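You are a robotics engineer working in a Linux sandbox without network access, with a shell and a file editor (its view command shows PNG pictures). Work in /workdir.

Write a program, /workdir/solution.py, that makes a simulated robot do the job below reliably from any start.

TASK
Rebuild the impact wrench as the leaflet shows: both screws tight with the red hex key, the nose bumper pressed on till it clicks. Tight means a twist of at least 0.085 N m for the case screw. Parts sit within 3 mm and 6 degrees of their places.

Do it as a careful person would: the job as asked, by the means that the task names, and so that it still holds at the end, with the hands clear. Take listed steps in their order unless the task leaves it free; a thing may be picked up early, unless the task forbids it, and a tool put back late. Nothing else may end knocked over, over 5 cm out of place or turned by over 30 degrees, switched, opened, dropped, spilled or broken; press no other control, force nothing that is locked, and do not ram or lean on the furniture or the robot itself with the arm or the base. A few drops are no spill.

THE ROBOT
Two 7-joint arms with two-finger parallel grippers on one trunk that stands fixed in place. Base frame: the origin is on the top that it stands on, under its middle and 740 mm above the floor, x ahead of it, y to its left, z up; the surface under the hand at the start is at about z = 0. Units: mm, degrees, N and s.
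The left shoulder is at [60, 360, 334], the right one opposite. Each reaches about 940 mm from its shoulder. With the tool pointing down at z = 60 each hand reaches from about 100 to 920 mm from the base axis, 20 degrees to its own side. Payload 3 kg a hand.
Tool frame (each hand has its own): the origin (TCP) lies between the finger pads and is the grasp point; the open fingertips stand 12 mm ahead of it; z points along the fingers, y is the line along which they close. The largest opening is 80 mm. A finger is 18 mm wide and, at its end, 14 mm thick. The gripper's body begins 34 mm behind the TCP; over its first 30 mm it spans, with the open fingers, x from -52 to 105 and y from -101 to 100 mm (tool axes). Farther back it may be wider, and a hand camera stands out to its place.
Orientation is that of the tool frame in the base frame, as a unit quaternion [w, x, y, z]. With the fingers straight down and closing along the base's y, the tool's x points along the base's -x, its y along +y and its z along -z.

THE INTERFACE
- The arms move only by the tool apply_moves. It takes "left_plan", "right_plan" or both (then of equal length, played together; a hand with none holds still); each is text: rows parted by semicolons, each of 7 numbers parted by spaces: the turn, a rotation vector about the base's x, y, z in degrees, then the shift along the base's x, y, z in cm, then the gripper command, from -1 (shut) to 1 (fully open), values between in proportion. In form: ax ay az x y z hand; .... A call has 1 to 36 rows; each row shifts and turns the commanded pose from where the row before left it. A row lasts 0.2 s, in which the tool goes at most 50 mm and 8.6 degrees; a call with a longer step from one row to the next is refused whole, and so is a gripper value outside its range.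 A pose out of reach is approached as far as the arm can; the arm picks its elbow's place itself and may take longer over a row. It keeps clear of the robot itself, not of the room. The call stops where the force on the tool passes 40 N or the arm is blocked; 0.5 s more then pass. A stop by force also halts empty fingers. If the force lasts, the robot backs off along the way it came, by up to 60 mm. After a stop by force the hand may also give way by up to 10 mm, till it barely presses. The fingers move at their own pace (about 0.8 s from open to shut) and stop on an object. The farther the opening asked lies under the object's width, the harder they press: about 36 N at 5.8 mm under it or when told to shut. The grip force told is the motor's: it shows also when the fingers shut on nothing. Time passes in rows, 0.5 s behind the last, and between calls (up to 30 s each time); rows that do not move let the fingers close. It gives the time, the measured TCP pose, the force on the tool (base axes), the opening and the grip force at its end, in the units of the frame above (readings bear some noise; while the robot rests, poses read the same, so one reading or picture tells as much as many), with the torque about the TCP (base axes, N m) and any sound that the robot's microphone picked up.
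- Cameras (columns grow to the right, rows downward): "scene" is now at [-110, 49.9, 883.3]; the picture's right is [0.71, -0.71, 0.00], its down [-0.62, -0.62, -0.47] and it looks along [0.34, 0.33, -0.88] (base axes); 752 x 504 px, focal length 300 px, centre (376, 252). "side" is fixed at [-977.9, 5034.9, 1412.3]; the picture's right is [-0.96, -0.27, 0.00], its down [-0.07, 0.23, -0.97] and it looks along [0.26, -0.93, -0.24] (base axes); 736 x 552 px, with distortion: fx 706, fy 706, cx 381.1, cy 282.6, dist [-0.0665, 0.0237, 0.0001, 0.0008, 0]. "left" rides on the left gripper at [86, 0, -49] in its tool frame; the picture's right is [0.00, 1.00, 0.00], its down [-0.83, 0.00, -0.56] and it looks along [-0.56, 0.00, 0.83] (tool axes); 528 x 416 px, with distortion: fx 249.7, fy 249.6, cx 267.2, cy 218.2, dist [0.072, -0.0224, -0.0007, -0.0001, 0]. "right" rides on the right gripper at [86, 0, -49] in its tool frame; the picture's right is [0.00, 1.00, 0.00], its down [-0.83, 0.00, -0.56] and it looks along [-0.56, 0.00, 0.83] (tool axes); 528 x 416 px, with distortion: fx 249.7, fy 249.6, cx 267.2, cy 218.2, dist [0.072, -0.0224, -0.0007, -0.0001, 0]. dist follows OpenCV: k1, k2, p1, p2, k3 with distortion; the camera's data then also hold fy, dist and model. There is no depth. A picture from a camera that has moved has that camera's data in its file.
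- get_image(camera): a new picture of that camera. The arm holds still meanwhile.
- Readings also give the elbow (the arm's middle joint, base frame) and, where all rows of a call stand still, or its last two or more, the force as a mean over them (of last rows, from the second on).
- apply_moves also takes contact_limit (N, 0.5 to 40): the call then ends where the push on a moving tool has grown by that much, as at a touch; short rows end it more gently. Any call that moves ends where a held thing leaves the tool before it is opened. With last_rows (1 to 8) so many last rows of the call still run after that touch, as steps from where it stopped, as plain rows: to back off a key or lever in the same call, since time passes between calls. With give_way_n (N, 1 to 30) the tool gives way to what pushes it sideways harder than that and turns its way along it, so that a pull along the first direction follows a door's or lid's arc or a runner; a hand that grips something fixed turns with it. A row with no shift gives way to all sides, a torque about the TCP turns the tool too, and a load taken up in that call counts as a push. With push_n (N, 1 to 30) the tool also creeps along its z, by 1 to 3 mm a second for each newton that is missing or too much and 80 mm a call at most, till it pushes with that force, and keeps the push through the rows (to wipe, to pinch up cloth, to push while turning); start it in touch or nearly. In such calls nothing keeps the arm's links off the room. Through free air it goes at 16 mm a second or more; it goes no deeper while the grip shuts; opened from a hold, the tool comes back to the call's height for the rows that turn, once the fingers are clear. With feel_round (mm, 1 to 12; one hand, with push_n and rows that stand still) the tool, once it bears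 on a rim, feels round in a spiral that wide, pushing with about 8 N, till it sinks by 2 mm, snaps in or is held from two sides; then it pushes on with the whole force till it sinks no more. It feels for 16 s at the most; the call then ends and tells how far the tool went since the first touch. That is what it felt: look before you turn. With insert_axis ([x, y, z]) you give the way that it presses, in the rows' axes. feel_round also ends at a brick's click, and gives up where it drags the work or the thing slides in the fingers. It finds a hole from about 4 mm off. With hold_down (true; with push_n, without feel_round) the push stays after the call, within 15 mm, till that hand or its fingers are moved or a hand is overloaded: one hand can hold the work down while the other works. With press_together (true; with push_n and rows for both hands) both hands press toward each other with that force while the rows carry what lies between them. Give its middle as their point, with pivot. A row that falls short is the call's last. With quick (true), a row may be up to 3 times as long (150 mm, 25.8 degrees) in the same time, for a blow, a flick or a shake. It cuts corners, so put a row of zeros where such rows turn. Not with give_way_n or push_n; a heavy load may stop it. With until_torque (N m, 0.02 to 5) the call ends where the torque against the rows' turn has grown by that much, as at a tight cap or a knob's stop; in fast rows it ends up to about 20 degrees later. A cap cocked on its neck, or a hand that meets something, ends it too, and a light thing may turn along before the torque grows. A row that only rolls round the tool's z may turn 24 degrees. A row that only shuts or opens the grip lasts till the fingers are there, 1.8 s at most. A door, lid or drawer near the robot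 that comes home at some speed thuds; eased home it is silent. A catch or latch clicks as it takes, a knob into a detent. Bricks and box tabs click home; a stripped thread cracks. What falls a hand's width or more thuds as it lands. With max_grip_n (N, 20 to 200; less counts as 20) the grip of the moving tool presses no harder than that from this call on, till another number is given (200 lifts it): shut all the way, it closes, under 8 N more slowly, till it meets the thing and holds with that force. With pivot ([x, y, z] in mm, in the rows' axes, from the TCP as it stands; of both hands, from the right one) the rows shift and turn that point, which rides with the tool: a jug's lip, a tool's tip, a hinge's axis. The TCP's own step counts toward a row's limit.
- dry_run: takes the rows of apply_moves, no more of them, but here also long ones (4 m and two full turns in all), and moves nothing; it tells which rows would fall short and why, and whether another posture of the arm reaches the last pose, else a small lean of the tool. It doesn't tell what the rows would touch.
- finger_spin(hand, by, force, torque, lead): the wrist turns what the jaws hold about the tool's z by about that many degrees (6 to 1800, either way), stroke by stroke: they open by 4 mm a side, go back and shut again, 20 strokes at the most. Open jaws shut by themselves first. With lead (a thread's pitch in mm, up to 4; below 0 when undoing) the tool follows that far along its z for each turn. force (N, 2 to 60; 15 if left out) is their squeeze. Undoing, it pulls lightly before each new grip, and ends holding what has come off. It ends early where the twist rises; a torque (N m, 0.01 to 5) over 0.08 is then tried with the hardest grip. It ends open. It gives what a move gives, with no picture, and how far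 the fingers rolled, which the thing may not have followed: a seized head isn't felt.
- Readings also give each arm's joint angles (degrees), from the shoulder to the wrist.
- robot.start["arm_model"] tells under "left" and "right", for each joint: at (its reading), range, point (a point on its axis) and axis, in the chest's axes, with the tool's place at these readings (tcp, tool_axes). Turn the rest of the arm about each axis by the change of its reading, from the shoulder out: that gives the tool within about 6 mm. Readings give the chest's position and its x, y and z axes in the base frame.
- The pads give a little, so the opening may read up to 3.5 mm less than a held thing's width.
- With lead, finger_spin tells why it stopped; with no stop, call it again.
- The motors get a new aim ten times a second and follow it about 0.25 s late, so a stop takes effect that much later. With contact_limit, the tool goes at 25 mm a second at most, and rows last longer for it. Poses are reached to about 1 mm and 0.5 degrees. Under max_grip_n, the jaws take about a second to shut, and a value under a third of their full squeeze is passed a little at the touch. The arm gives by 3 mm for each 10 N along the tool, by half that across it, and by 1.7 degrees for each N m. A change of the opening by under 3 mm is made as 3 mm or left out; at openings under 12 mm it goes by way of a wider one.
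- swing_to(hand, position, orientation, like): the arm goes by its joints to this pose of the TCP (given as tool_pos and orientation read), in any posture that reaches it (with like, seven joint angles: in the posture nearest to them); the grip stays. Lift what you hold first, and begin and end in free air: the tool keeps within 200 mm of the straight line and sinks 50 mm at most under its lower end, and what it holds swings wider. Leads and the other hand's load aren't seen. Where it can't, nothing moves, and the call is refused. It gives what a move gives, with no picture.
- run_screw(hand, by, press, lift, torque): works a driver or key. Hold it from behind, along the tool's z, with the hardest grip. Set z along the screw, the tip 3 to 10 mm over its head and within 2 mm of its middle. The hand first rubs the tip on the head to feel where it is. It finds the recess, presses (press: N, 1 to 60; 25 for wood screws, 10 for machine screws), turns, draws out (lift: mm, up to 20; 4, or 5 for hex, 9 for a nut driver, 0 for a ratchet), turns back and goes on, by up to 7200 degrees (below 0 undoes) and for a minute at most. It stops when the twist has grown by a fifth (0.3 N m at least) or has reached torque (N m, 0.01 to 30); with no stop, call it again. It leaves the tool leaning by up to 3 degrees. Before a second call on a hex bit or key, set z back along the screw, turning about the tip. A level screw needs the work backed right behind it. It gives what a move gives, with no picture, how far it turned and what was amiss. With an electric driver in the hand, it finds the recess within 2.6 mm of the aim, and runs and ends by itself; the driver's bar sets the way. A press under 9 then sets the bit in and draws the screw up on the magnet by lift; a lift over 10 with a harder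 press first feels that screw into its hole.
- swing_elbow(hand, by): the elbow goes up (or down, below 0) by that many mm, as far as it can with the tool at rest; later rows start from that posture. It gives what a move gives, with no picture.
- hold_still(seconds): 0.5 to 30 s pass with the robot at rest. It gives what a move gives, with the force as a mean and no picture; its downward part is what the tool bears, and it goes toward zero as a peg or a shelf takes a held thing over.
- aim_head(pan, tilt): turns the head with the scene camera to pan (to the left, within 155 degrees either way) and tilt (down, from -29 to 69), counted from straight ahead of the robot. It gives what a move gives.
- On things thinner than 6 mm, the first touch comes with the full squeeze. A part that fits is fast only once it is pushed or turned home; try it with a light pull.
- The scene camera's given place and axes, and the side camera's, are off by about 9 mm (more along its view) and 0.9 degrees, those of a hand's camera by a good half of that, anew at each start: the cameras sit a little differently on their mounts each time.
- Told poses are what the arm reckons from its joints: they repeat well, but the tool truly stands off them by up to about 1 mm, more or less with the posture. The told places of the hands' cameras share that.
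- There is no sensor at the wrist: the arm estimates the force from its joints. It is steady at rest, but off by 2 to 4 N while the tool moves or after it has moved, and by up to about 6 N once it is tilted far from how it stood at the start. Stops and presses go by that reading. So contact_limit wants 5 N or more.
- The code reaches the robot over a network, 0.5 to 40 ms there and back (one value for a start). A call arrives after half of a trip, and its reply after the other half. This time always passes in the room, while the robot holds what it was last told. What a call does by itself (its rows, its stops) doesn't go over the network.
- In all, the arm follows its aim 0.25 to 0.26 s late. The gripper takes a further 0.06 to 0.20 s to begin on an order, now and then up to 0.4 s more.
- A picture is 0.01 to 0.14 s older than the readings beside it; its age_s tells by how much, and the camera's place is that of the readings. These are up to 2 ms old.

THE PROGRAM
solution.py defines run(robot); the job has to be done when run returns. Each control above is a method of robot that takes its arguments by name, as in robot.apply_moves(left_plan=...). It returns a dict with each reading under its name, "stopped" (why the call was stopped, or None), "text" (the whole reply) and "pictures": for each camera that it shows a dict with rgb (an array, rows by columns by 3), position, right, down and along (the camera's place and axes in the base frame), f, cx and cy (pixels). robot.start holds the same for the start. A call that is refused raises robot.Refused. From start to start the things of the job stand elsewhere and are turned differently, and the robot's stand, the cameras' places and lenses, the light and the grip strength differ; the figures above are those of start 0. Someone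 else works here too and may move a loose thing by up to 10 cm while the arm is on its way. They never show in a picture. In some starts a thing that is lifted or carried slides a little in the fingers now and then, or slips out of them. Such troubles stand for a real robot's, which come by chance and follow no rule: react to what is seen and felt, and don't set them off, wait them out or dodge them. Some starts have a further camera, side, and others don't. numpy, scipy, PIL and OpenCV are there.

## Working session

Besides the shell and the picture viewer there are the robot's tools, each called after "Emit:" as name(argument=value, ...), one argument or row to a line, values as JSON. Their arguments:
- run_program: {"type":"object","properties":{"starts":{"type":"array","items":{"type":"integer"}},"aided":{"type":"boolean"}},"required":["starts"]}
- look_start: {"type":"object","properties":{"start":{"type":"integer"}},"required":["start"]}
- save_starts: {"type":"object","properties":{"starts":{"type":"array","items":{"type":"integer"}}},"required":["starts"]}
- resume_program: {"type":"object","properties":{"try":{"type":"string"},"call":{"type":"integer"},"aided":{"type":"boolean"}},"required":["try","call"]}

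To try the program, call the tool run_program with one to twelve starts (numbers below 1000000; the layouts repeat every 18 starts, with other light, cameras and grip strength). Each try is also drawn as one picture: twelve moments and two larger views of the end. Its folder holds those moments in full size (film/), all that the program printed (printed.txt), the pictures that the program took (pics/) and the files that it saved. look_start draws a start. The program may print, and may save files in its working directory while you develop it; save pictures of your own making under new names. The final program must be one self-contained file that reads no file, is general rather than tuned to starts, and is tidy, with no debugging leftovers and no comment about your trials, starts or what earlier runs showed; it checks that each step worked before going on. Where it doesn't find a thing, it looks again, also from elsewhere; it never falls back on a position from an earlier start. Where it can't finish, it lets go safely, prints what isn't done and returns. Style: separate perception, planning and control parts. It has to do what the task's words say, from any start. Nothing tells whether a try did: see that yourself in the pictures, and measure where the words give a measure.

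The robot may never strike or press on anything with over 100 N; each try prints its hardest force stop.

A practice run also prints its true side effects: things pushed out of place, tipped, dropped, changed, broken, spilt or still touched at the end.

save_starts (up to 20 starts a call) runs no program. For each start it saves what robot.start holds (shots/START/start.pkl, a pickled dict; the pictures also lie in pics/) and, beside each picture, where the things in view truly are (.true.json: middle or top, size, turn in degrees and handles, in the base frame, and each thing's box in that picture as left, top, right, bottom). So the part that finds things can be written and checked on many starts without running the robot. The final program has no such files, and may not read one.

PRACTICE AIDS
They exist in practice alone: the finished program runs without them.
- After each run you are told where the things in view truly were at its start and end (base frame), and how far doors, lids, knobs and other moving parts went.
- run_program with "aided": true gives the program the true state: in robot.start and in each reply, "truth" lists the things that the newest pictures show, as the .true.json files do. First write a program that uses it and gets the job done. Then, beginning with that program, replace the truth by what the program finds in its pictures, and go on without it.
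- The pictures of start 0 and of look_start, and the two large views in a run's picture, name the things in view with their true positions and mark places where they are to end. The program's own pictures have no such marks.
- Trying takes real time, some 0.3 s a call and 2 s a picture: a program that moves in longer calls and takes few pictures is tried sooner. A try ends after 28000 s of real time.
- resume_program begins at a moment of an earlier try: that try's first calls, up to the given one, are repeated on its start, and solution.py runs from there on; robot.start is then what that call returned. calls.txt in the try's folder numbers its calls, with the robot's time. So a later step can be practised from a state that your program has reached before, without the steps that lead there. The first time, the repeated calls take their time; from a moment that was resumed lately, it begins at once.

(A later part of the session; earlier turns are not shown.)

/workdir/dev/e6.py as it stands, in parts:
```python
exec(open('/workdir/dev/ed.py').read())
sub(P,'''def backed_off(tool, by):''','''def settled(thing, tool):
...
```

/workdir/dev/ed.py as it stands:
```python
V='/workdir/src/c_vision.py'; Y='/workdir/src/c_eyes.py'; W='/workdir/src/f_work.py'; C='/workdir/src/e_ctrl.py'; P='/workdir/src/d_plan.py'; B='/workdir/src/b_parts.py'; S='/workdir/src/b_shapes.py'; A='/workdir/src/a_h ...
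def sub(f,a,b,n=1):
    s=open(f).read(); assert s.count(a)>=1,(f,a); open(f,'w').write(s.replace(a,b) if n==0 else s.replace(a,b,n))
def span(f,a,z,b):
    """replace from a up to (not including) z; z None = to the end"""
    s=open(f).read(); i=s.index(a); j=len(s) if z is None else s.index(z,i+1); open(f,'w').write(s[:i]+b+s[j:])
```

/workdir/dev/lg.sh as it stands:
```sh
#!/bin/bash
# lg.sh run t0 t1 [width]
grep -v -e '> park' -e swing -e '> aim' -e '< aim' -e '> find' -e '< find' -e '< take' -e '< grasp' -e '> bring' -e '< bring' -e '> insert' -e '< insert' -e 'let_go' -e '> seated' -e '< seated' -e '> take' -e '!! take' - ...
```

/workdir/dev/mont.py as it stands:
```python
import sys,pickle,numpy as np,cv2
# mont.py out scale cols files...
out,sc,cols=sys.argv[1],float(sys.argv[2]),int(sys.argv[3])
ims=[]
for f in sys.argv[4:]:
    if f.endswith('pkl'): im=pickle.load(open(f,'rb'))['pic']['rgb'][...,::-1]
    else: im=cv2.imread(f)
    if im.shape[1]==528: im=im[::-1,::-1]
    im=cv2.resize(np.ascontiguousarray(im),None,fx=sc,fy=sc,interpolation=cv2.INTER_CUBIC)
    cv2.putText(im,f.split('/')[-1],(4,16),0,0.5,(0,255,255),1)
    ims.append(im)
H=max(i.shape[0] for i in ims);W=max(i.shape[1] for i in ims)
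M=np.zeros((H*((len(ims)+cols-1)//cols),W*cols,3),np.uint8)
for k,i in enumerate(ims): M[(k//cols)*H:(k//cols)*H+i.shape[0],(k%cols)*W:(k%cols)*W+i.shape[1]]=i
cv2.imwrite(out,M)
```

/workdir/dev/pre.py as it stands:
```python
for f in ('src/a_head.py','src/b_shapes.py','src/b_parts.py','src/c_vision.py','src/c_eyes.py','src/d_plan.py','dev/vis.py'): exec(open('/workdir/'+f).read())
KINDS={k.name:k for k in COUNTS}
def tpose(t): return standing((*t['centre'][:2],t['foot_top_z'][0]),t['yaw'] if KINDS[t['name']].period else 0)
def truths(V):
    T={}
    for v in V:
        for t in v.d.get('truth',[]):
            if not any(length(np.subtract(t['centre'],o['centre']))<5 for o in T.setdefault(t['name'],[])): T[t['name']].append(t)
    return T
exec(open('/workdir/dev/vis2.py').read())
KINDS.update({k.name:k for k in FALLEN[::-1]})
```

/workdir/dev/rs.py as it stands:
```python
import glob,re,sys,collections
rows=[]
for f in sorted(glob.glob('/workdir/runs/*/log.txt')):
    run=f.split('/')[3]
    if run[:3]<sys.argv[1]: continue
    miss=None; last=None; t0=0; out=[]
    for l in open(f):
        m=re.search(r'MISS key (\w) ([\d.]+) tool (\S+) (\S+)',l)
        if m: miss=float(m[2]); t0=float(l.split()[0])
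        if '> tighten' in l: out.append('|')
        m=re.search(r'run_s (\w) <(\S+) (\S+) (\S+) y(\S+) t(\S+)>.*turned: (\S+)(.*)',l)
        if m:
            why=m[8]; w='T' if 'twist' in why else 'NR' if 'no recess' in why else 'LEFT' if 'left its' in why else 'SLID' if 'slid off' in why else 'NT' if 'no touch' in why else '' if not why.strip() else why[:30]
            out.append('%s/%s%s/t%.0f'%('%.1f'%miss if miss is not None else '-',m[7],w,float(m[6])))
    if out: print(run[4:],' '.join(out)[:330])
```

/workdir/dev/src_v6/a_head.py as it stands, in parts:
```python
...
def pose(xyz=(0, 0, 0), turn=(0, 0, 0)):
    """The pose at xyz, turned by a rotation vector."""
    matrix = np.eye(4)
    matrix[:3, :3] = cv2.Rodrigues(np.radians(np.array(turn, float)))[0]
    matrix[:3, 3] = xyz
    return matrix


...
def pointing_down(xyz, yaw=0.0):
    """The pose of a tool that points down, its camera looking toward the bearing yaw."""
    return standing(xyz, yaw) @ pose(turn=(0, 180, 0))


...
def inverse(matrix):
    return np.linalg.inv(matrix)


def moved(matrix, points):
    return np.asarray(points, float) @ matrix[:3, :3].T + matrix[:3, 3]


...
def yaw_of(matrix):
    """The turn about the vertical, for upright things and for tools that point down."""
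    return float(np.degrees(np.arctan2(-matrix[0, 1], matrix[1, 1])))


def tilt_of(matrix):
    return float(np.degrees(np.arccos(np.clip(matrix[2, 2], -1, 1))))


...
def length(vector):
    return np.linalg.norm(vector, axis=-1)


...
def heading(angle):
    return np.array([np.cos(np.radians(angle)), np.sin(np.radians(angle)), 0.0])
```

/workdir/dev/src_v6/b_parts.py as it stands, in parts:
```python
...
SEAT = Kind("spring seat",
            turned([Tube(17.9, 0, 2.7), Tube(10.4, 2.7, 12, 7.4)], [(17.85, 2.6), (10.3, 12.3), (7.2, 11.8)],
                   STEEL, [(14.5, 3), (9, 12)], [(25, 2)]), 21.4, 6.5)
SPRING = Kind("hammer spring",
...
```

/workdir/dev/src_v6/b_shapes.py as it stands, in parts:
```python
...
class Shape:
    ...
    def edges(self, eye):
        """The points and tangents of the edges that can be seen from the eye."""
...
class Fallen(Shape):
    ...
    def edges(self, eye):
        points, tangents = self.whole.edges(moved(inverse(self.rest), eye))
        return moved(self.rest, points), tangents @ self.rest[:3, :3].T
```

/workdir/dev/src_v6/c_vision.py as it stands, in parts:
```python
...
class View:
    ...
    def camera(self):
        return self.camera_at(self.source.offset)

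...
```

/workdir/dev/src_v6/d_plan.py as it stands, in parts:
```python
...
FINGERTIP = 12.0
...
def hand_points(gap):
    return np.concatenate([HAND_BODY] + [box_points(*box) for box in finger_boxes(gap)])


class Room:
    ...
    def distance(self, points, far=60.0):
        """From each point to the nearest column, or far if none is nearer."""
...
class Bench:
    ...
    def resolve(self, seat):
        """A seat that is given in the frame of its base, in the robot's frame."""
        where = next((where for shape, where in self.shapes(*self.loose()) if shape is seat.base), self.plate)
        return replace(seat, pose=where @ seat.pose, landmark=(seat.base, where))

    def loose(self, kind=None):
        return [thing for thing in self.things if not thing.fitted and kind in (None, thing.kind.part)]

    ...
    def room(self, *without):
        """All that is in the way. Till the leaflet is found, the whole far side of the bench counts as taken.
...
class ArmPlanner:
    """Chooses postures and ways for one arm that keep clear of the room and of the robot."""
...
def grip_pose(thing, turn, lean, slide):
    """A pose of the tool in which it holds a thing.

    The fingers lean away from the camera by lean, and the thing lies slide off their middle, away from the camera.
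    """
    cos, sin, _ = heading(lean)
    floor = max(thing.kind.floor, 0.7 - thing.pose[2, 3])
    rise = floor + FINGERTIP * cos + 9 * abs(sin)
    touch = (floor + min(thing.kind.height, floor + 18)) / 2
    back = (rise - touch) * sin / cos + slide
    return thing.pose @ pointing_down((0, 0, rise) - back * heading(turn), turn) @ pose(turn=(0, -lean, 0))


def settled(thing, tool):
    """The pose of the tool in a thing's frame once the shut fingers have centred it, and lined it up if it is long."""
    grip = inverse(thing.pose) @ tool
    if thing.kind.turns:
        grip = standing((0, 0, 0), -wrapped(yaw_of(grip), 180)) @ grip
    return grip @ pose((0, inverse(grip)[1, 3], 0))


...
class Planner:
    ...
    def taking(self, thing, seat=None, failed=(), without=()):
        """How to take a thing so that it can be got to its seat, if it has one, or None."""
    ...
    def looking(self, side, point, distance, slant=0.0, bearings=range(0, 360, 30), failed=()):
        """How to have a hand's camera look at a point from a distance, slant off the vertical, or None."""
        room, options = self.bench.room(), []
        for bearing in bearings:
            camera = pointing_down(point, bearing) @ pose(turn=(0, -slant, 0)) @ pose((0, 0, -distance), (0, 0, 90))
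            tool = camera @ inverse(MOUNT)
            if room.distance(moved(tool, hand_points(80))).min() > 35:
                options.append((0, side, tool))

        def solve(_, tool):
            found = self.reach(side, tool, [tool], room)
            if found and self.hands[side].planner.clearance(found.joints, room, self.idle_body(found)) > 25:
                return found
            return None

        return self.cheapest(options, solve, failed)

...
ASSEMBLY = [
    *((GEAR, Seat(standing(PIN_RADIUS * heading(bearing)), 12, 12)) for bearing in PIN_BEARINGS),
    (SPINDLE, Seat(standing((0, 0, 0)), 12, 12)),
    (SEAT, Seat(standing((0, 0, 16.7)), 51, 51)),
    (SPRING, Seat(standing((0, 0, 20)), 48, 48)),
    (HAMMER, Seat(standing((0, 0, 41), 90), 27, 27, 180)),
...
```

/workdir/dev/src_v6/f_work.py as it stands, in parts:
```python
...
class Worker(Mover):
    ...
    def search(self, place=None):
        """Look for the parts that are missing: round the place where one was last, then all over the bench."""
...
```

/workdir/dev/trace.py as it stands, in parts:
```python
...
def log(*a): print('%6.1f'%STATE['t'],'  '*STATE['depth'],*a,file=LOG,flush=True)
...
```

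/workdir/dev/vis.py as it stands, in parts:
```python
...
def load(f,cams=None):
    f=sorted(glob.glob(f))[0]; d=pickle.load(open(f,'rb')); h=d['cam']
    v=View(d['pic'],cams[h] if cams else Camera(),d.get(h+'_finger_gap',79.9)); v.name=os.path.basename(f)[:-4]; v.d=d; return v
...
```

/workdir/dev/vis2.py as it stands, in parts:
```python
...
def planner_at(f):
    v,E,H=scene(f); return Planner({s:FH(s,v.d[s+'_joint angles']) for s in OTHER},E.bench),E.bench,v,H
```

Emit:
run_program(
  starts=[67,68,69,70,71,72],
  aided=true,
)

```text
start 67: the program ran to its end; ended at 2528 s after 1109 calls; force stops 0; side effects: none; picture: runs/039_start67/film.png
truly, at the start (base frame, mm): planet gear middle [233.0, 81.0, 5.0], turned -104.0 degrees; planet gear middle [180.0, -75.0, 5.0], turned 46.0 degrees; planet gear middle [307.0, 69.0, 5.0], turned -124.0 degrees; ring gear spindle middle [171.0, -183.0, 34.0], turned 107.0 degrees; spring seat middle [90.0, 175.0, 6.0], turned -9.0 degrees; hammer spring middle [360.0, 279.0, 11.0], turned -112.0 degrees; striking hammer middle [338.0, 142.0, 13.0], turned -111.0 degrees; square drive anvil middle [247.0, 140.0, 25.0], turned 41.0 degrees; thrust washer middle [290.0, -225.0, 14.0], turned -90.0 degrees; hammer case middle [435.0, -348.0, 46.0], turned -98.0 degrees; case screw middle [225.0, -285.0, 40.0], turned -90.0 degrees; nose bumper middle [322.0, -385.0, 6.0], turned -34.0 degrees; red hex key middle [225.0, -410.0, 62.0], turned 0.0 degrees; leaflet middle [620.0, -133.0, 133.0], turned -93.0 degrees
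truly, at the end (base frame, mm): planet gear middle [279.0, -112.0, 75.0], turned -164.0 degrees; planet gear middle [298.0, -100.0, 75.0], turned 16.0 degrees; planet gear middle [278.0, -88.0, 75.0], turned -95.0 degrees; ring gear spindle middle [285.0, -101.0, 104.0], turned 62.0 degrees; hammer spring middle [285.0, -100.0, 100.0], turned 159.0 degrees; striking hammer middle [285.0, -101.0, 125.0], turned -90.0 degrees; square drive anvil middle [285.0, -101.0, 155.0], turned 90.0 degrees; thrust washer middle [285.0, -101.0, 140.0], turned -180.0 degrees; hammer case middle [285.0, -101.0, 116.0], turned -90.0 degrees; case screw middle [285.0, -59.0, 100.0], turned -82.0 degrees; case screw middle [285.0, -141.0, 100.0], turned 80.0 degrees; nose bumper middle [285.0, -101.0, 154.0], turned -79.0 degrees; red hex key middle [224.0, -411.0, 62.0], turned 0.0 degrees; leaflet middle [620.0, -133.0, 133.0], turned -93.0 degrees
t223 #153 Gone the spring seat does not stay where it is meant to be
t232 #159 Gone the spring seat does not stay where it is meant to be
t390 #271 Trouble the right arm cannot go that way: it found no way there; nothing moved
t390 #273 Trouble the right arm cannot go that way: it found no way there; nothing moved

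start 68: the program ran to its end; ended at 1276 s after 701 calls; force stops 0; side effects: none; picture: runs/039_start68/film.png
truly, at the start (base frame, mm): planet gear middle [352.0, -137.0, 5.0], turned 46.0 degrees; planet gear middle [403.0, 374.0, 5.0], turned 177.0 degrees; planet gear middle [460.0, 177.0, 5.0], turned -77.0 degrees; ring gear spindle middle [396.0, -48.0, 34.0], turned -23.0 degrees; spring seat middle [205.0, 315.0, 6.0], turned -49.0 degrees; hammer spring middle [475.0, 262.0, 11.0], turned -60.0 degrees; striking hammer middle [247.0, 229.0, 13.0], turned -87.0 degrees; square drive anvil middle [337.0, 175.0, 25.0], turned -20.0 degrees; thrust washer middle [290.0, -75.0, 14.0], turned -90.0 degrees; hammer case middle [153.0, -23.0, 46.0], turned 111.0 degrees; nose bumper middle [179.0, 93.0, 6.0], turned -162.0 degrees; leaflet middle [634.0, 129.0, 133.0], turned -96.0 degrees; red hex key middle [225.0, -260.0, 62.0], turned 0.0 degrees
truly, at the end (base frame, mm): planet gear middle [298.0, 50.0, 75.0], turned 6.0 degrees; ring gear spindle middle [284.0, 50.0, 104.0], turned -69.0 degrees; spring seat middle [284.0, 50.0, 92.0], turned 45.0 degrees; hammer spring middle [284.0, 49.0, 100.0], turned -45.0 degrees; striking hammer middle [284.0, 50.0, 125.0], turned -89.0 degrees; square drive anvil middle [284.0, 50.0, 155.0], turned 91.0 degrees; thrust washer middle [284.0, 50.0, 140.0], turned -153.0 degrees; hammer case middle [285.0, 50.0, 116.0], turned 90.0 degrees; case screw middle [285.0, 9.0, 100.0], turned 115.0 degrees; case screw middle [285.0, 91.0, 100.0], turned -139.0 degrees; nose bumper middle [285.0, 50.0, 154.0], turned 156.0 degrees; red hex key middle [223.0, -260.0, 62.0], turned 0.0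 degrees; leaflet middle [634.0, 129.0, 133.0], turned -96.0 degrees
t223 #159 Gone the spring seat does not stay where it is meant to be
t429 #289 Gone the square drive anvil does not stay where it is meant to be

start 69: the program ran to its end; ended at 1575 s after 771 calls; force stops 0; side effects: none; picture: runs/039_start69/film.png
truly, at the start (base frame, mm): planet gear middle [164.0, 170.0, 5.0], turned 9.0 degrees; planet gear middle [527.0, -54.0, 5.0], turned 62.0 degrees; planet gear middle [286.0, 189.0, 5.0], turned -177.0 degrees; ring gear spindle middle [193.0, -236.0, 35.0], turned -10.0 degrees; spring seat middle [513.0, 134.0, 6.0], turned 171.0 degrees; hammer spring middle [195.0, 57.0, 11.0], turned -115.0 degrees; striking hammer middle [366.0, 66.0, 13.0], turned -76.0 degrees; square drive anvil middle [447.0, 50.0, 25.0], turned -9.0 degrees; thrust washer middle [290.0, -225.0, 14.0], turned -90.0 degrees; hammer case middle [155.0, -111.0, 46.0], turned 70.0 degrees; nose bumper middle [352.0, -245.0, 6.0], turned -119.0 degrees; red hex key middle [225.0, -410.0, 62.0], turned 0.0 degrees; leaflet middle [660.0, -169.0, 133.0], turned -90.0 degrees
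truly, at the end (base frame, mm): ring gear spindle middle [285.0, -100.0, 104.0], turned 19.0 degrees; spring seat middle [285.0, -100.0, 92.0], turned -69.0 degrees; hammer spring middle [285.0, -101.0, 100.0], turned -70.0 degrees; striking hammer middle [286.0, -100.0, 125.0], turned -90.0 degrees; square drive anvil middle [286.0, -100.0, 155.0], turned 90.0 degrees; hammer case middle [285.0, -100.0, 116.0], turned 90.0 degrees; case screw middle [285.0, -59.0, 100.0], turned -67.0 degrees; case screw middle [285.0, -141.0, 100.0], turned 91.0 degrees; nose bumper middle [285.0, -100.0, 154.0], turned -163.0 degrees; red hex key middle [223.0, -410.0, 62.0], turned -1.0 degrees

start 70: the program ran to its end; ended at 773 s after 331 calls; force stops 0; side effects: none; picture: runs/039_start70/film.png
truly, at the start (base frame, mm): planet gear middle [122.0, 195.0, 5.0], turned 149.0 degrees; planet gear middle [365.0, 94.0, 5.0], turned -28.0 degrees; planet gear middle [277.0, 173.0, 5.0], turned 64.0 degrees; ring gear spindle middle [435.0, 144.0, 34.0], turned -14.0 degrees; spring seat middle [84.0, -43.0, 6.0], turned -25.0 degrees; hammer spring middle [186.0, 63.0, 11.0], turned 169.0 degrees; striking hammer middle [336.0, 31.0, 13.0], turned -59.0 degrees; square drive anvil middle [338.0, 168.0, 25.0], turned -29.0 degrees; thrust washer middle [290.0, -225.0, 14.0], turned -90.0 degrees; hammer case middle [455.0, -287.0, 46.0], turned 129.0 degrees; nose bumper middle [156.0, -172.0, 6.0], turned -156.0 degrees; leaflet middle [679.0, -120.0, 133.0], turned -89.0 degrees; red hex key middle [225.0, -410.0, 62.0], turned 0.0 degrees
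truly, at the end (base frame, mm): spring seat middle [74.0, -39.0, 6.0], turned -15.0 degrees; hammer spring middle [186.0, 63.0, 11.0], turned 169.0 degrees; hammer case middle [455.0, -287.0, 46.0], turned 129.0 degrees; nose bumper middle [156.0, -172.0, 6.0], turned -156.0 degrees; red hex key middle [225.0, -410.0, 62.0], turned 0.0 degrees
t179 #128 Gone the ring gear spindle does not stay where it is meant to be
t183 #133 Gone the ring gear spindle does not stay where it is meant to be
t273 #182 Trouble the fingers did not get round the spring seat
t328 #199 Trouble the fingers did not get round the spring seat
t364 #202 Gone the spring seat does not stay where it is meant to be
t423 #221 Gone the spring seat does not stay where it is meant to be
t482 #239 Gone the spring seat does not stay where it is meant to be
t539 #257 Gone the spring seat does not stay where it is meant to be
t596 #275 Gone the spring seat does not stay where it is meant to be
t654 #293 Gone the spring seat does not stay where it is meant to be
t711 #311 Gone the spring seat does not stay where it is meant to be
t768 #329 Gone the spring seat does not stay where it is meant to be
t768 #329 Trouble the spring seat does not stay where it is meant to be
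Stopped because the spring seat does not stay where it is meant to be. Not done: fit a spring seat; fit a hammer spring; fit a striking hammer; fit a square drive anvil; fit a thrust washer; fit a hammer case; fit a case screw; fit a case screw; tighten a case screw; tighten a case screw; put the key back; press the nose bumper on.

start 71: the program ran to its end; ended at 1697 s after 839 calls; force stops 0; side effects: none; picture: runs/039_start71/film.png
truly, at the start (base frame, mm): planet gear middle [368.0, 61.0, 5.0], turned 155.0 degrees; planet gear middle [246.0, -4.0, 5.0], turned 156.0 degrees; planet gear middle [460.0, 84.0, 5.0], turned -154.0 degrees; ring gear spindle middle [368.0, 135.0, 34.0], turned 37.0 degrees; spring seat middle [126.0, 76.0, 6.0], turned -178.0 degrees; hammer spring middle [258.0, 74.0, 11.0], turned 169.0 degrees; striking hammer middle [369.0, 243.0, 13.0], turned 147.0 degrees; square drive anvil middle [233.0, 226.0, 25.0], turned 42.0 degrees; thrust washer middle [290.0, -225.0, 14.0], turned -90.0 degrees; hammer case middle [414.0, -254.0, 46.0], turned 59.0 degrees; case screw middle [225.0, -285.0, 40.0], turned -90.0 degrees; case screw middle [225.0, -335.0, 40.0], turned -90.0 degrees; nose bumper middle [76.0, -153.0, 6.0], turned -68.0 degrees; leaflet middle [623.0, -33.0, 133.0], turned -95.0 degrees
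truly, at the end (base frame, mm): planet gear middle [279.0, -88.0, 75.0], turned -131.0 degrees; planet gear middle [298.0, -100.0, 75.0], turned 81.0 degrees; planet gear middle [278.0, -112.0, 75.0], turned 86.0 degrees; ring gear spindle middle [285.0, -100.0, 104.0], turned -8.0 degrees; spring seat middle [285.0, -100.0, 92.0], turned -163.0 degrees; hammer spring middle [285.0, -100.0, 100.0], turned 169.0 degrees; striking hammer middle [285.0, -100.0, 125.0], turned 90.0 degrees; square drive anvil middle [285.0, -100.0, 155.0], turned -91.0 degrees; thrust washer middle [285.0, -100.0, 140.0], turned 15.0 degrees; hammer case middle [285.0, -101.0, 116.0], turned 90.0 degrees; case screw middle [285.0, -59.0, 100.0], turned -91.0 degrees; case screw middle [285.0, -141.0, 100.0], turned 101.0 degrees; nose bumper middle [285.0, -101.0, 154.0], turned -8.0 degrees; red hex key middle [225.0, -410.0, 62.0], turned -1.0 degrees; leaflet middle [623.0, -33.0, 133.0], turned -95.0 degrees
t168 #120 Gone the ring gear spindle does not stay where it is meant to be
t304 #220 Gone the striking hammer does not stay where it is meant to be
t1611 #797 Trouble the left arm has no free way
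t1611 #797 Trouble the left arm has no free way

start 72: the program ran to its end; ended at 424 s after 223 calls; force stops 0; side effects: none; picture: runs/039_start72/film.png
truly, at the start (base frame, mm): planet gear middle [369.0, 388.0, 5.0], turned -153.0 degrees; planet gear middle [236.0, 452.0, 5.0], turned -137.0 degrees; ring gear spindle middle [432.0, 508.0, 34.0], turned -16.0 degrees; spring seat middle [292.0, 497.0, 6.0], turned 2.0 degrees; hammer spring middle [356.0, 245.0, 11.0], turned -99.0 degrees; striking hammer middle [270.0, 278.0, 13.0], turned 108.0 degrees; thrust washer middle [290.0, 25.0, 14.0], turned -90.0 degrees; hammer case middle [382.0, 14.0, 46.0], turned -49.0 degrees; case screw middle [225.0, -35.0, 40.0], turned -90.0 degrees; case screw middle [225.0, -85.0, 40.0], turned -90.0 degrees; nose bumper middle [327.0, -100.0, 6.0], turned 65.0 degrees; leaflet middle [609.0, 209.0, 133.0], turned -96.0 degrees
truly, at the end (base frame, mm): planet gear middle [278.0, 162.0, 75.0], turned 88.0 degrees; planet gear middle [278.0, 138.0, 75.0], turned 141.0 degrees; ring gear spindle middle [285.0, 150.0, 104.0], turned -32.0 degrees; spring seat middle [139.0, 296.0, 6.0], turned -136.0 degrees; hammer spring middle [356.0, 245.0, 11.0], turned -99.0 degrees; striking hammer middle [270.0, 278.0, 13.0], turned 108.0 degrees; square drive anvil middle [142.0, 467.0, 25.0], turned 94.0 degrees; thrust washer middle [290.0, 25.0, 14.0], turned -90.0 degrees; hammer case middle [382.0, 14.0, 46.0], turned -49.0 degrees; case screw middle [225.0, -35.0, 40.0], turned -90.0 degrees; case screw middle [225.0, -85.0, 40.0], turned -90.0 degrees; nose bumper middle [327.0, -100.0, 6.0], turned 65.0 degrees
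t326 #179 Gone the spring seat does not stay where it is meant to be
t350 #193 Trouble the left arm cannot go that way: it found no way there; nothing moved
t381 #212 Gone the spring seat does not stay where it is meant to be
t399 #221 Trouble there is no room for the hand round the fallen spring seat
t399 #221 Trouble there is no room for the hand round the fallen spring seat
t399 #221 Trouble there is no room for the hand round the fallen spring seat
t399 #221 Trouble there is no room for the hand round the fallen spring seat
t399 #221 Trouble there is no room for the hand round the fallen spring seat
t399 #221 Trouble there is no room for the hand round the fallen spring seat
t399 #221 Trouble there is no room for the hand round the fallen spring seat
Stopped because there is no room for the hand round the fallen spring seat. Not done: fit a spring seat; fit a hammer spring; fit a striking hammer; fit a square drive anvil; fit a thrust washer; fit a hammer case; fit a case screw; fit a case screw; tighten a case screw; tighten a case screw; put the key back; press the nose bumper on.
```

```bash
cd /workdir; bash dev/lg.sh 039_start70 205 425 150 | grep -v "WAY\|LEVEL\|swing" | grep -v "^[0-9]* #.*gap 80" | head -40
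```

```text
206 #156 r <284.3 -99.8 118 y0.1 t0.1> F [-2.1 0.2 -0.5] gap 14.1 {cl: 6} T
207 #157 r <284.3 -99.7 117.9 y0.1 t0.1> F [-1.3 0.9 1.2] gap 22 
208 #158 r <284.3 -99.8 132.8 y0.1 t0.2> F [-2.3 -0.2 0 ] gap 22 
209 #160 r <283.6 -100.2 174.7 y0.1 t0.1> F [-1.5 -0.2 -1.3] gap 22 
209 M ring gear spindle m0.77 [0.1 -0.1 -0.2 0 0.3 0 ] err[-0.1 0.2 -0.3] yaw0 tilt0
209 > fit spring seat seat<0 0 16.7 y0 t0>
209 > grasp seat<84.4 -42 0 y0 t0> Reach(left <92.3 -46.5 21.3 y150 t27> hover114 c125 q[79 13 -5 135 24 55 -154.])
251 M spring seat m0.70 [-0.2 -0.3 0 0 0 0 ] err[0.2 0.7 0 ] yaw0 tilt0
261 #172 l <136.6 -72.6 121.7 y150.1 t27.1> F [-0.6 0.7 -1.2] gap 37.2 
261 M spring seat m0.77 [-0.6 0 0 0 0 0 ] err[-0.5 0.7 0 ] yaw0 tilt0
265 #174 l <107.5 -55.1 57.4 y150.1 t27.1> F [-0.1 0.4 0.4] gap 37.2 
265 M spring seat m0.71 [-0.8 0.1 0 0 0 0 ] err[-1.3 0.9 0 ] yaw0 tilt0
267 #177 l <91.5 -47.3 21.4 y150.1 t27.1> F [1.1 -0.1 0.1] gap 37.2 {cl: 8} 
268 #178 l <91.8 -48 22.9 y149.9 t27.1> F [1.6 -0.9 4.2] gap 0 
270 #179 l <91.8 -47.9 23 y149.9 t27.1> F [1.2 -0.1 0 ] gap 36.9 
271 #180 l <106.9 -55.1 55.4 y150.2 t27.1> F [0.1 1.3 0.2] gap 36.9 
272 #182 l <106.2 -55.4 132.4 y150 t27> F [-0.5 -0.8 -0.3] gap 36.9 
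272 !! grasp Trouble('the fingers did not get round the spring seat')
272 > grasp seat<83.3 -42.5 0 y0 t0> Reach(left <91.9 -45.6 21.3 y160 t27> hover113 c112 q[69 11 4 138 27 51 -148.])
308 M spring seat m0.65 [-4.3 2.9 0 0 0 0 ] err[0 0.5 0 ] yaw0 tilt0
317 #189 l <140.2 -63.7 121.9 y160 t27> F [0.8 1.1 0.1] gap 36.9 
317 M spring seat m0.72 [-0.6 0.1 0 0 0 0 ] err[-0.6 0.6 0 ] yaw0 tilt0
320 #191 l <103.9 -48.1 57.2 y160.1 t27> F [-0.2 0.9 -0.3] gap 36.9 
320 M spring seat m0.67 [-1.4 0.2 0 0 0 0 ] err[-2 0.8 0 ] yaw0 tilt0
322 #194 l <86.6 -43.2 21.3 y160.1 t27> F [0.7 -0.3 1.1] gap 36.9 {cl: 8} 
324 #195 l <87.6 -44.2 23.6 y160 t26.9> F [1.6 -0.3 7.4] gap 0 
325 #196 l <87.6 -44 23.7 y160.1 t27> F [0.7 0 1.4] gap 36.9 
326 #197 l <103.8 -47.7 54.8 y160.1 t27> F [-0.9 -0.8 -1.1] gap 36.9 
328 #199 l <103.4 -48 132 y160.1 t26.9> F [-0.2 -0.9 -1.1] gap 36.9 
328 !! grasp Trouble('the fingers did not get round the spring seat')
328 > grasp seat<78.1 -39.6 0 y0 t0> Reach(left <85.1 -45.5 21.3 y140 t27> hover113 c136 q[76 14 1 132 19 57 -157.])
363 M spring seat m0.39 [-4.2 0.7 0 0 0 0 ] err[-0.1 0.1 0 ] yaw0 tilt0
366 #204 l <89 -58 142.7 y-60.1 t24.1> F [0 1.1 -0.8] gap 36.9 
366 > search <78.1 -39.6 0 y0 t0>
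380 STOCK + seat<73.1 -38.5 0 y0 t0> err[-0.9 0.5 0 ] yaw0 tilt0
380 > fit spring seat seat<0 0 16.7 y0 t0>
380 > grasp seat<73.1 -38.5 0 y0 t0> Reach(left <80.1 -44.3 21.3 y140 t27> hover113 c165 q[78 14 -1 133 19 57 -157.])
422 M spring seat m0.36 [0.9 -0.4 0 0 0 0 ] err[0 0.2 0 ] yaw0 tilt0
```

```bash
cd /workdir && bash dev/lg.sh 039_start72 300 400 150 | grep -v "swing" | grep -v "^[0-9]* #.*gap 80" | head -50
```

```text
304 M spring seat m0.89 [-0.1 -1.7 0 0 0 0 ] err[-0.3 0.5 0 ] yaw0 tilt0
312 #167 l <332.3 521.8 127.4 y-150 t20> F [-1 0.5 0.9] gap 37.8 
312 M spring seat m0.87 [0 -0.1 0 0 0 0 ] err[-0.3 0.4 0 ] yaw0 tilt0
315 #169 l <310.2 507.9 58.2 y-150 t20> F [-0.6 0.7 2.5] gap 37.8 
315 M spring seat m0.81 [-1.6 -0.7 0 0 0 0 ] err[-1.9 -0.3 0 ] yaw0 tilt0
318 #172 l <297.1 500.7 20.7 y-150 t20> F [-1.8 1.5 1.1] gap 37.8 {cl: 8} 
319 #173 l <297 500.7 20.6 y-150 t20> F [-2 1.7 1.1] gap 21.1 
320 #174 l <297.1 500.9 25.9 y-149.9 t19.9> F [-1.3 0.6 -1.3] gap 21.1 
322 #176 l <297.4 500.7 140.9 y-150 t20> F [-1.5 -1.3 -2.7] gap 21.1 
322 WAY 2 [68 -3 -1 -5 15 5 27.]
322 LEVEL 6 2 dq68
325 #178 l <335.9 231.7 207 y-172.3 t19.6> F [0.3 2.7 0.7] gap 0 heard: thud | : the held thing left the tool
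326 #179 l <335.9 231.8 207.1 y-172.3 t19.7> F [0.8 0.5 -0.5] gap 29 
326 !! bring Gone('the spring seat does not stay where it is meant to be')
326 !! insert Gone('the spring seat does not stay where it is meant to be')
326 > search <335.9 231.8 207.1 y-172.3 t19.7>
332 #181 l <373.6 210.2 250.6 y-29.7 t34.4> F [-0.6 -0.4 -2 ] gap 79.9 
332 STOCK + seat<150.1 267.2 0 y0 t0> err[-0.9 1.2 0 ] yaw0 tilt0
332 > fit spring seat seat<0 0 16.7 y0 t0>
332 > grasp seat<150.1 267.2 0 y0 t0> Reach(right <151.7 258.3 21.3 y100 t27> hover114 c93 q[48 24 30 137 1 -3 -28.])
350 M spring seat m0.83 [0.6 -0.7 0 0 0 0 ] err[-0.3 0.5 0 ] yaw0 tilt0
350 !! grasp Trouble('the left arm cannot go that way: it found no way there; nothing moved')
350 > grasp seat<150.7 266.5 0 y0 t0> Reach(right <153.8 258 21.3 y110 t27> hover114 c90 q[36 28 40 135 -1 2 -40.])
361 M spring seat m0.87 [-0.2 0.3 0 0 0 0 ] err[-0.5 0.8 0 ] yaw0 tilt0
368 #200 r <171.8 209.5 123 y110.3 t26.9> F [1.7 0.4 0 ] gap 37 
368 M spring seat m0.88 [0.4 0.3 0 0 0 0 ] err[-0.1 1.1 0 ] yaw0 tilt0
372 #202 r <160 241.4 56 y109.8 t27.3> F [1.5 -0.2 -0.2] gap 37 
372 M spring seat m0.79 [-0.3 0.5 0 0 0 0 ] err[-0.4 1.6 0 ] yaw0 tilt0
374 #205 r <153.4 258.7 21 y109.9 t27.2> F [2.3 0.4 -0.9] gap 37 {cl: 8} 
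375 #206 r <153.4 258.7 21.1 y109.9 t27.2> F [2.1 0.6 -0.5] gap 21 
376 #207 r <153 258.3 25.9 y109.9 t27.2> F [1.7 0.3 -0.8] gap 21 
378 #209 r <153.3 257.6 140.8 y109.9 t27.1> F [2 0.7 -0.8] gap 21 
378 WAY 3 [17 0 -31 -29 3 74 -140.]
378 LEVEL 12 3 dq140
379 #211 r <168.3 254.8 183.9 y120.7 t27.1> F [1.5 0.1 -1.2] gap 0 heard: thud | : the held thing left the tool
381 #212 r <168.6 254.8 184 y120.7 t27.1> F [1.3 0.2 -0.5] gap 29 
381 !! bring Gone('the spring seat does not stay where it is meant to be')
381 !! insert Gone('the spring seat does not stay where it is meant to be')
381 > search <168.6 254.8 184 y120.7 t27.1>
398 STOCK + seat<138.2 297.4 0 y0 t0> 
398 > fit spring seat seat<0 0 16.7 y0 t0>
398 > make_room seat<138.2 297.4 0 y0 t0> seat<285.2 150.2 86.7 y0.1 t0> []
398 !! make_room Trouble('there is no room for the hand round the fallen spring seat')
398 > fit spring seat seat<0 0 16.7 y0 t0>
398 > make_room seat<138.2 297.4 0 y0 t0> seat<285.2 150.2 86.7 y0.1 t0> []
398 !! make_room Trouble('there is no room for the hand round the fallen spring seat')
398 > fit spring seat seat<0 0 16.7 y0 t0>
398 > make_room seat<138.2 297.4 0 y0 t0> seat<285.2 150.2 86.7 y0.1 t0> []
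398 !! make_room Trouble('there is no room for the hand round the fallen spring seat')
398 > fit spring seat seat<0 0 16.7 y0 t0>
```

```bash
cd /workdir && python3 dev/mont.py m.png 0.75 4 runs/039_start70/0175_*.pkl runs/039_start70/020[12]_*.pkl runs/039_start70/0220_*.pkl runs/039_start72/022[01]_*.pkl; for r in 67 68; do grep -h "grasp seat\|Gone" runs/039_start$r/log.txt | sed 's/  */ /g' | cut -c1-110 | head -5; done
```

```text
 181.5 > grasp seat<90.0 175.3 -0.0 y0.0 t0.0> Reach(right <90.0 175.3 18.5 y-120.0 t0.0> hover113 c73 q[ 50. 
 223.1 !! take Gone('the spring seat does not stay where it is meant to be')
 223.1 !! fit Gone('the spring seat does not stay where it is meant to be')
 224.0 > grasp seat<72.6 166.1 -0.0 y0.0 t0.0> Reach(right <72.6 166.1 18.5 y-120.0 t0.0> hover113 c47 q[ 19. 
 231.6 !! take Gone('the spring seat does not stay where it is meant to be')
 187.1 > grasp seat<205.1 315.3 -0.0 y0.0 t0.0> Reach(right <209.0 313.1 19.6 y150.0 t8.0> hover113 c89 q[ 63.
 222.9 !! bring Gone('the spring seat does not stay where it is meant to be')
 222.9 !! insert Gone('the spring seat does not stay where it is meant to be')
 222.9 !! fit Gone('the spring seat does not stay where it is meant to be')
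 428.7 !! grasp Gone('the square drive anvil does not stay where it is meant to be')Traceback (most recent call last):
  File "/workdir/dev/mont.py", line 6, in <module>
    if f.endswith('pkl'): im=pickle.load(open(f,'rb'))['pic']['rgb'][...,::-1]
                                         ~~~~^^^^^^^^
FileNotFoundError: [Errno 2] No such file or directory: 'runs/039_start70/0220_*.pkl'
```

View /workdir/m.png

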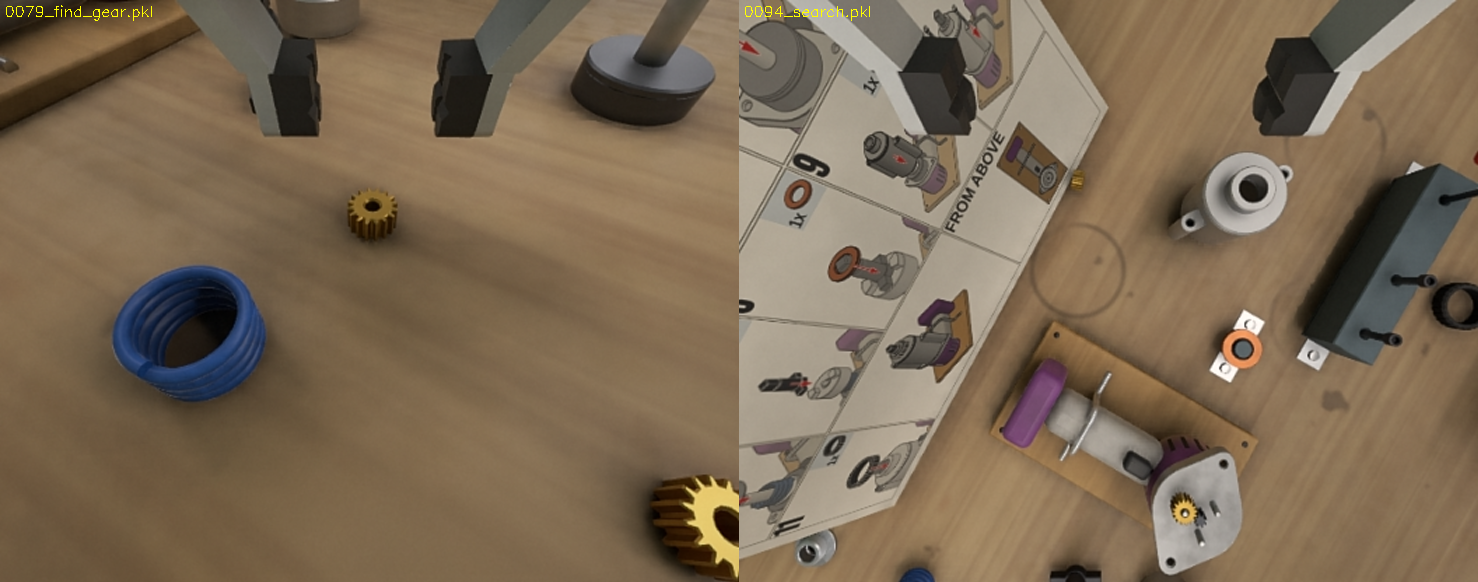

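```bash
cd /workdir && python3 dev/mont.py m.png 0.72 4 runs/039_start70/0175_*.pkl $(ls runs/039_start70/02*find*.pkl | head -1) $(ls runs/039_start72/021[3-9]*.pkl | head -1) $(ls runs/039_start72/022*.pkl | tail -1); bash dev/lg.sh 039_start67 200 233 150 | grep -v "WAY\|LEVEL" | head -14
```

```text
217 #148 r <89.8 174.8 132 y-120.1 t0.3> F [1 1.1 1.6] gap 37.4 
217 M spring seat m0.87 [0.8 -0.7 0 0 0 0 ] err[0.8 -0.4 0 ] yaw0 tilt0
221 #150 r <91.5 175.2 57.7 y-120.1 t0.2> F [1.9 -0.3 1.9] gap 37.4 
221 M spring seat m0.23 [-3.7 -1.3 0 0 0 0 ] err[40.2 19.3 0 ] yaw0 tilt0
221 STOCK + seat<72.6 166.1 0 y0 t0> err[25.6 12.1 0 ] yaw0 tilt0
223 #153 r <91.2 175.6 132.3 y-120.1 t0.1> F [1.2 1.6 -0.4] gap 37.4 
224 #155 r <91.1 175.3 142.2 y-120.1 t0.1> F [2.6 0.3 -0.2] gap 37.4 
224 > search <90.8 174.6 0 y0 t0>
224 > fit spring seat seat<0 0 16.7 y0 t0>
224 > grasp seat<72.6 166.1 0 y0 t0> Reach(right <72.6 166.1 18.5 y-120 t0> hover113 c47 q[19 42 69 128 -55 50 -115.])
231 #158 r <73 165.7 131.8 y-120.1 t0.2> F [-0.2 0.2 -1.8] gap 37.4 
231 M spring seat m0.08 [-1.2 -2.2 0 0 0 0 ] err[70.3 32.8 0 ] yaw0 tilt0
231 STOCK + seat<2 131.1 0 y0 t0> err[1 0.1 0 ] yaw0 tilt0ls: cannot access 'runs/039_start72/021[3-9]*.pkl': No such file or directory
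```

View /workdir/m.png

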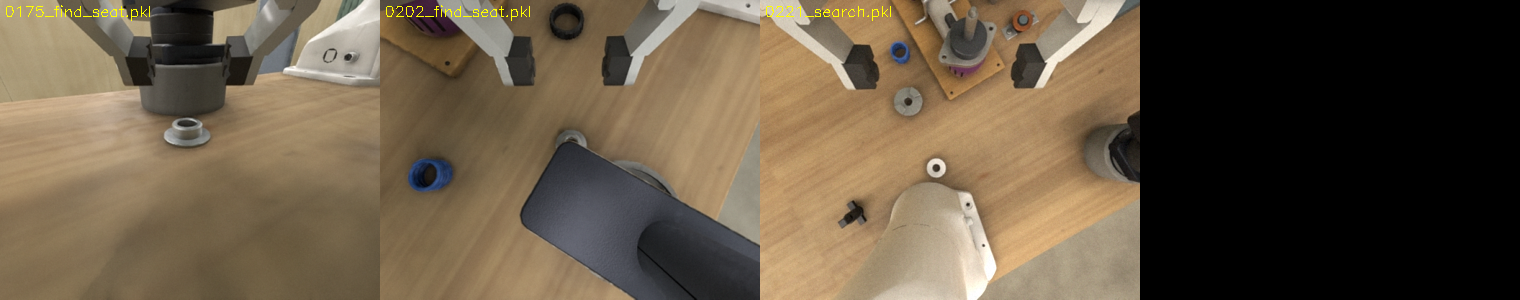

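```bash
cd /workdir && cat > dev/e7.py <<'E'
exec(open('/workdir/dev/ed.py').read())
span(P,"    The fingers lean away from the camera by lean","def settled",'''    The fingers lean away from the camera by lean, and the thing lies slide off their middle, away from the camera.
    On a low thing, leaning fingers bear only near their lowest corner, so it lies no farther from that than will do.
    """
    cos, sin, _ = heading(lean)
    floor = max(thing.kind.floor, 0.7 - thing.pose[2, 3])
    band = min(thing.kind.height - floor, 18)
    rise = FINGERTIP * cos + 9 * abs(sin)
    back = (rise - band / 2) * sin / cos + slide
    if lean:
        farthest = max(4.5, (band - 5) * cos / abs(sin)) + FINGERTIP * abs(sin) - 9 * cos
        back = np.sign(lean) * min(np.sign(lean) * back, farthest)
    return thing.pose @ pointing_down((0, 0, floor + rise) - back * heading(turn), turn) @ pose(turn=(0, -lean, 0))


''')
sub(B,"[(25, 2)]), 21.4, 6.5)","[(25, 2)]), 21.4, 5)")
sub(P,'''            if room.distance(moved(tool, hand_points(80))).min() > 35:
''','''            sight = np.linspace(point, camera[:3, 3], 20)[2:]
            past_mast = (length(sight[:, None] - ArmPlanner.MAST[:, :3]) - ArmPlanner.MAST[:, 3]).min() > 15
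            if past_mast and room.distance(moved(tool, hand_points(80))).min() > 35:
''')
E
python3 dev/e7.py; cat > dev/t58.py <<'E'
exec(open('/workdir/dev/pre.py').read())
for f,k in (('039_start70/0161',SEAT),('039_start72/016',SEAT),('039_start68/01[34]',SEAT),('039_start70/0202',SEAT)):
  P,B,v,H=planner_at(sorted(glob.glob('runs/'+f+'*.pkl'))[0])
  th=B.loose(k)[0]
  for seat in (B.resolve(ASSEMBLY[4][1]),None):
    t0=time.time(); r=P.taking(th,seat); print(th.pose[:2,3].round(),r and (r.side,round(r.cost),round(yaw_of(r.tool)),round(180-tilt_of(r.tool))),'%.1fs'%(time.time()-t0))
  print([(d,s,bool(P.looking('left',th.pose[:3,3],d+12,s))) for d,s in ((200, 10), (200, 30), (280, 20))])
print([bool(P.looking(s,(x,y,0),340,sl)) for sl in (0,20) for s,x,y in [("left", 400, 400), ("left", 390, 100), ("left", 190, -60), ("left", 270, -330),("right", 400, -280), ("right", 380, -20), ("right", 180, 150), ("right", 280, 400)]])
E
python3 dev/t58.py; python3 dev/rs.py 039 | cut -c1-420
```

```text
[ 84. -42.] ('right', 136, -180, 27) 35.5s
[ 84. -42.] ('left', 117, 150, 27) 33.8s
[(200, 10, True), (200, 30, True), (280, 20, True)]
[292. 499.] ('left', 67, 30, 16) 16.4s
[292. 499.] ('left', 49, -135, 0) 0.7s
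[(200, 10, True), (200, 30, True), (280, 20, True)]
[205. 315.] ('right', 73, 160, 8) 3.5s
[205. 315.] ('right', 56, 165, 0) 0.2s
[(200, 10, True), (200, 30, True), (280, 20, False)]
[ 78. -40.] None 30.4s
[ 78. -40.] None 30.4s
[(200, 10, False), (200, 30, True), (280, 20, True)]
[True, True, True, True, True, True, True, True, True, True, True, True, True, True, True, True]
start67 | 1.5/0.0NR/t2 0.2/0.0NR/t2 0.8/0.0SLID/t1 1.2/0.0NT/t1 2.1/687.0/t3 7.4/0.0NR/t4 6.6/5.0T/t5 1.0/0.0NR/t2 2.3/0.0SLID/t0 2.6/787.0/t6 5.4/0.0NR/t4 1.8/147.0T/t4 1.5/5.0T/t3 | 1.6/466.0/t10 0.2/393.0/t10 0.9/81.0/t4 0.6/101.0/t5 1.1/61.0/t5 0.9/405.0T/t5 1.7/5.0T/t3 2.9/0.0NR/t3 0.9/0.0NR/t3 1.3/101.0/t5 1.2/4.0T/t4 2.4/5.0T/t6 
start68 | 3.8/585.0/t1 3.4/0.0NR/t1 1.0/494.0/t1 1.8/271.0/t2 1.8/51.0T/t3 1.2/5.0T/t2 | 1.4/564.0/t2 1.8/211.0/t2 1.0/580.0T/t4 2.8/5.0T/t4
start69 | 0.8/0.0NR/t1 0.7/0.0NR/t2 0.8/91.0/t1 0.2/294.0/t1 0.6/0.0NR/t1 1.2/383.0/t1 1.1/530.0T/t2 0.9/0.0T/t2 | 2.4/476.0/t1 0.6/749.0/t2 1.3/121.0/t1 0.5/287.0T/t3 1.4/0.0NR/t3 1.8/5.0T/t4
start71 | 1.5/0.0NR/t1 1.2/525.0/t1 1.9/0.0NR/t1 0.2/311.0/t0 6.7/0.0NR/t2 0.8/402.0/t0 0.4/189.0T/t3 1.0/0.0T/t2 | 1.9/685.0/t2 0.2/805.0/t3 5.9/0.0NR/t8 3.2/0.0NR/t8 1.6/303.0T/t7 4.4/0.0T/t1
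```

```bash
cd /workdir && grep -h " run_s " runs/039_start6[79]/log.txt | sed "s/{'by.*15}//; s/F \[.*\] gap/gap/; s/  */ /g" | cut -c1-260 | sed -n '1,7p;14,19p;28p'
```

```text
 694.8 #450 run_s l <283.5 -53.8 250.9 y-91.1 t1.9> gap 15.1 turned: 0.0 | stopped: the bit has found no recess
 771.9 #471 run_s l <287.9 -58.4 252.7 y-91.3 t1.6> gap 15.1 turned: 0.0 | stopped: the bit has found no recess
 819.3 #491 run_s l <286.6 -52.5 234.9 y-67.8 t1.4> gap 15.1 turned: 0.0 | stopped: the bit has slid off the head
 856.7 #511 run_s l <278.0 -57.5 181.0 y3.4 t1.0> gap 15.1 turned: 0.0 | stopped: no touch within 4 cm
 943.9 #531 run_s l <286.9 -55.8 251.4 y128.3 t2.7> gap 15.1 turned: 687.0
1017.1 #551 run_s l <297.4 -66.6 230.8 y-79.6 t4.1> gap 15.1 turned: 0.0 | stopped: the bit has found no recess
1060.4 #571 run_s l <300.7 -63.9 179.3 y-95.1 t5.0> gap 15.1 turned: 5.0 | stopped: the twist has grown
1496.0 #711 run_s l <295.7 -139.9 249.4 y131.1 t10.3> gap 15.1 turned: 466.0
1561.2 #731 run_s l <295.3 -139.8 248.3 y123.9 t10.5> gap 15.1 turned: 393.0
1675.9 #777 run_s l <284.8 -142.0 253.2 y116.3 t3.9> gap 15.1 turned: 81.0
1745.2 #797 run_s l <288.2 -143.4 250.2 y118.1 t4.7> gap 15.1 turned: 101.0
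1813.3 #817 run_s l <287.8 -142.5 248.9 y115.5 t4.8> gap 15.1 turned: 61.0
1883.0 #838 run_s l <287.6 -142.2 241.0 y169.0 t5.2> gap 15.1 turned: 405.0 | stopped: the twist has grown
2418.3 #1018 run_s l <284.2 -138.9 239.7 y139.3 t3.7> gap 15.1 turned: 0.0 | stopped: the twist has grown
```

```bash
cd /workdir && cat > dev/rs3.py <<'E'
exec(open('/workdir/dev/pre.py').read())
import re,sys,os
rows=[]
for r in sorted(glob.glob('/workdir/runs/*')):
    if os.path.basename(r)[:3]<sys.argv[1] or not os.path.exists(r+'/log.txt'): continue
    pk=sorted(glob.glob(r+'/*.pkl')); L=open(r+'/log.txt').read().split('\n')
    for i,l in enumerate(L):
        if ' run_s ' not in l: continue
        c=int(re.search(r'#(\d+)',l)[1]); f=[p for p in pk if int(os.path.basename(p)[:4])<c][-1]; d=pickle.load(open(f,'rb'))
        if not d['held']: continue
        s=list(d['held'])[0]; g=d['held'][s][1]; tip=inverse(g)[:3,3]
        m=[x for x in L[i-8:i] if 'MISS' in x]; miss=float(m[-1].split()[4]) if m else np.nan
        t=float(re.search(r'turned: (\S+)',l)[1]); o='T' if 'twist' in l else 'NR' if 'no recess' in l else 'S' if 'slid' in l or 'no touch' in l else '-'
        q=d[s+'_joint angles']
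        rows.append((180-tilt_of(g),length(tip[:2]),miss,t,o,q[6],s))
A=np.array([r[:4]+(r[5],) for r in rows]); O=np.array([r[4] for r in rows])
def table(col,edges,name):
    for a,b in zip(edges,edges[1:]):
        k=(A[:,col]>=a)&(A[:,col]<b)
        if k.any(): print(name,a,b,'n',k.sum(),'fail0 %.2f'%np.mean((A[k,3]<3)&(O[k]!='T')),'slid %.2f'%np.mean(O[k]=='S'),'rate %.0f'%np.mean(A[k&(O=='-'),3]) if (k&(O=='-')).any() else '')
table(0,[0,.7,1.5,2.5,4,7],'tilt'); table(1,[0,1,2,3,5,8,15],'tipoff'); table(2,[0,.5,1,1.5,2,3,9],'miss'); table(4,[-170,-120,-60,0,60,170],'q7')
E
python3 dev/rs3.py 029
```

```text
Traceback (most recent call last):
  File "/workdir/dev/rs3.py", line 13, in <module>
    t=float(re.search(r'turned: (\S+)',l)[1]); o='T' if 'twist' in l else 'NR' if 'no recess' in l else 'S' if 'slid' in l or 'no touch' in l else '-'
            ~~~~~~~~~~~~~~~~~~~~~~~~~~~~~^^^
TypeError: 'NoneType' object is not subscriptable
```

```bash
cd /workdir && sed -i "s/t=float(re.search(r'turned: (\\\\S+)',l)\[1\]);/t=float((re.search(r'turned: (\\\\S+)',l) or [0,0])[1]);/" dev/rs3.py && python3 dev/rs3.py 029
```

```text
tilt 0 0.7 n 48 fail0 0.29 slid 0.06 rate 391
tilt 0.7 1.5 n 74 fail0 0.27 slid 0.03 rate 433
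tilt 1.5 2.5 n 38 fail0 0.16 slid 0.05 rate 362
tilt 2.5 4 n 29 fail0 0.38 slid 0.10 rate 436
tilt 4 7 n 28 fail0 0.29 slid 0.21 rate 349
tipoff 0 1 n 24 fail0 0.25 slid 0.08 rate 426
tipoff 1 2 n 53 fail0 0.26 slid 0.06 rate 419
tipoff 2 3 n 34 fail0 0.29 slid 0.00 rate 427
tipoff 3 5 n 47 fail0 0.23 slid 0.02 rate 379
tipoff 5 8 n 31 fail0 0.32 slid 0.10 rate 375
tipoff 8 15 n 30 fail0 0.33 slid 0.30 rate 377
miss 0 0.5 n 26 fail0 0.15 slid 0.04 rate 439
miss 0.5 1 n 49 fail0 0.31 slid 0.06 rate 366
miss 1 1.5 n 54 fail0 0.24 slid 0.04 rate 389
miss 1.5 2 n 33 fail0 0.18 slid 0.03 rate 376
miss 2 3 n 28 fail0 0.43 slid 0.11 rate 537
miss 3 9 n 25 fail0 0.28 slid 0.16 rate 411
q7 -170 -120 n 34 fail0 0.41 slid 0.15 rate 346
q7 -120 -60 n 20 fail0 0.25 slid 0.15 rate 460
q7 -60 0 n 24 fail0 0.12 slid 0.04 rate 465
q7 0 60 n 14 fail0 0.64 slid 0.57 rate 572
q7 60 170 n 10 fail0 0.20 slid 0.10 rate 450
```

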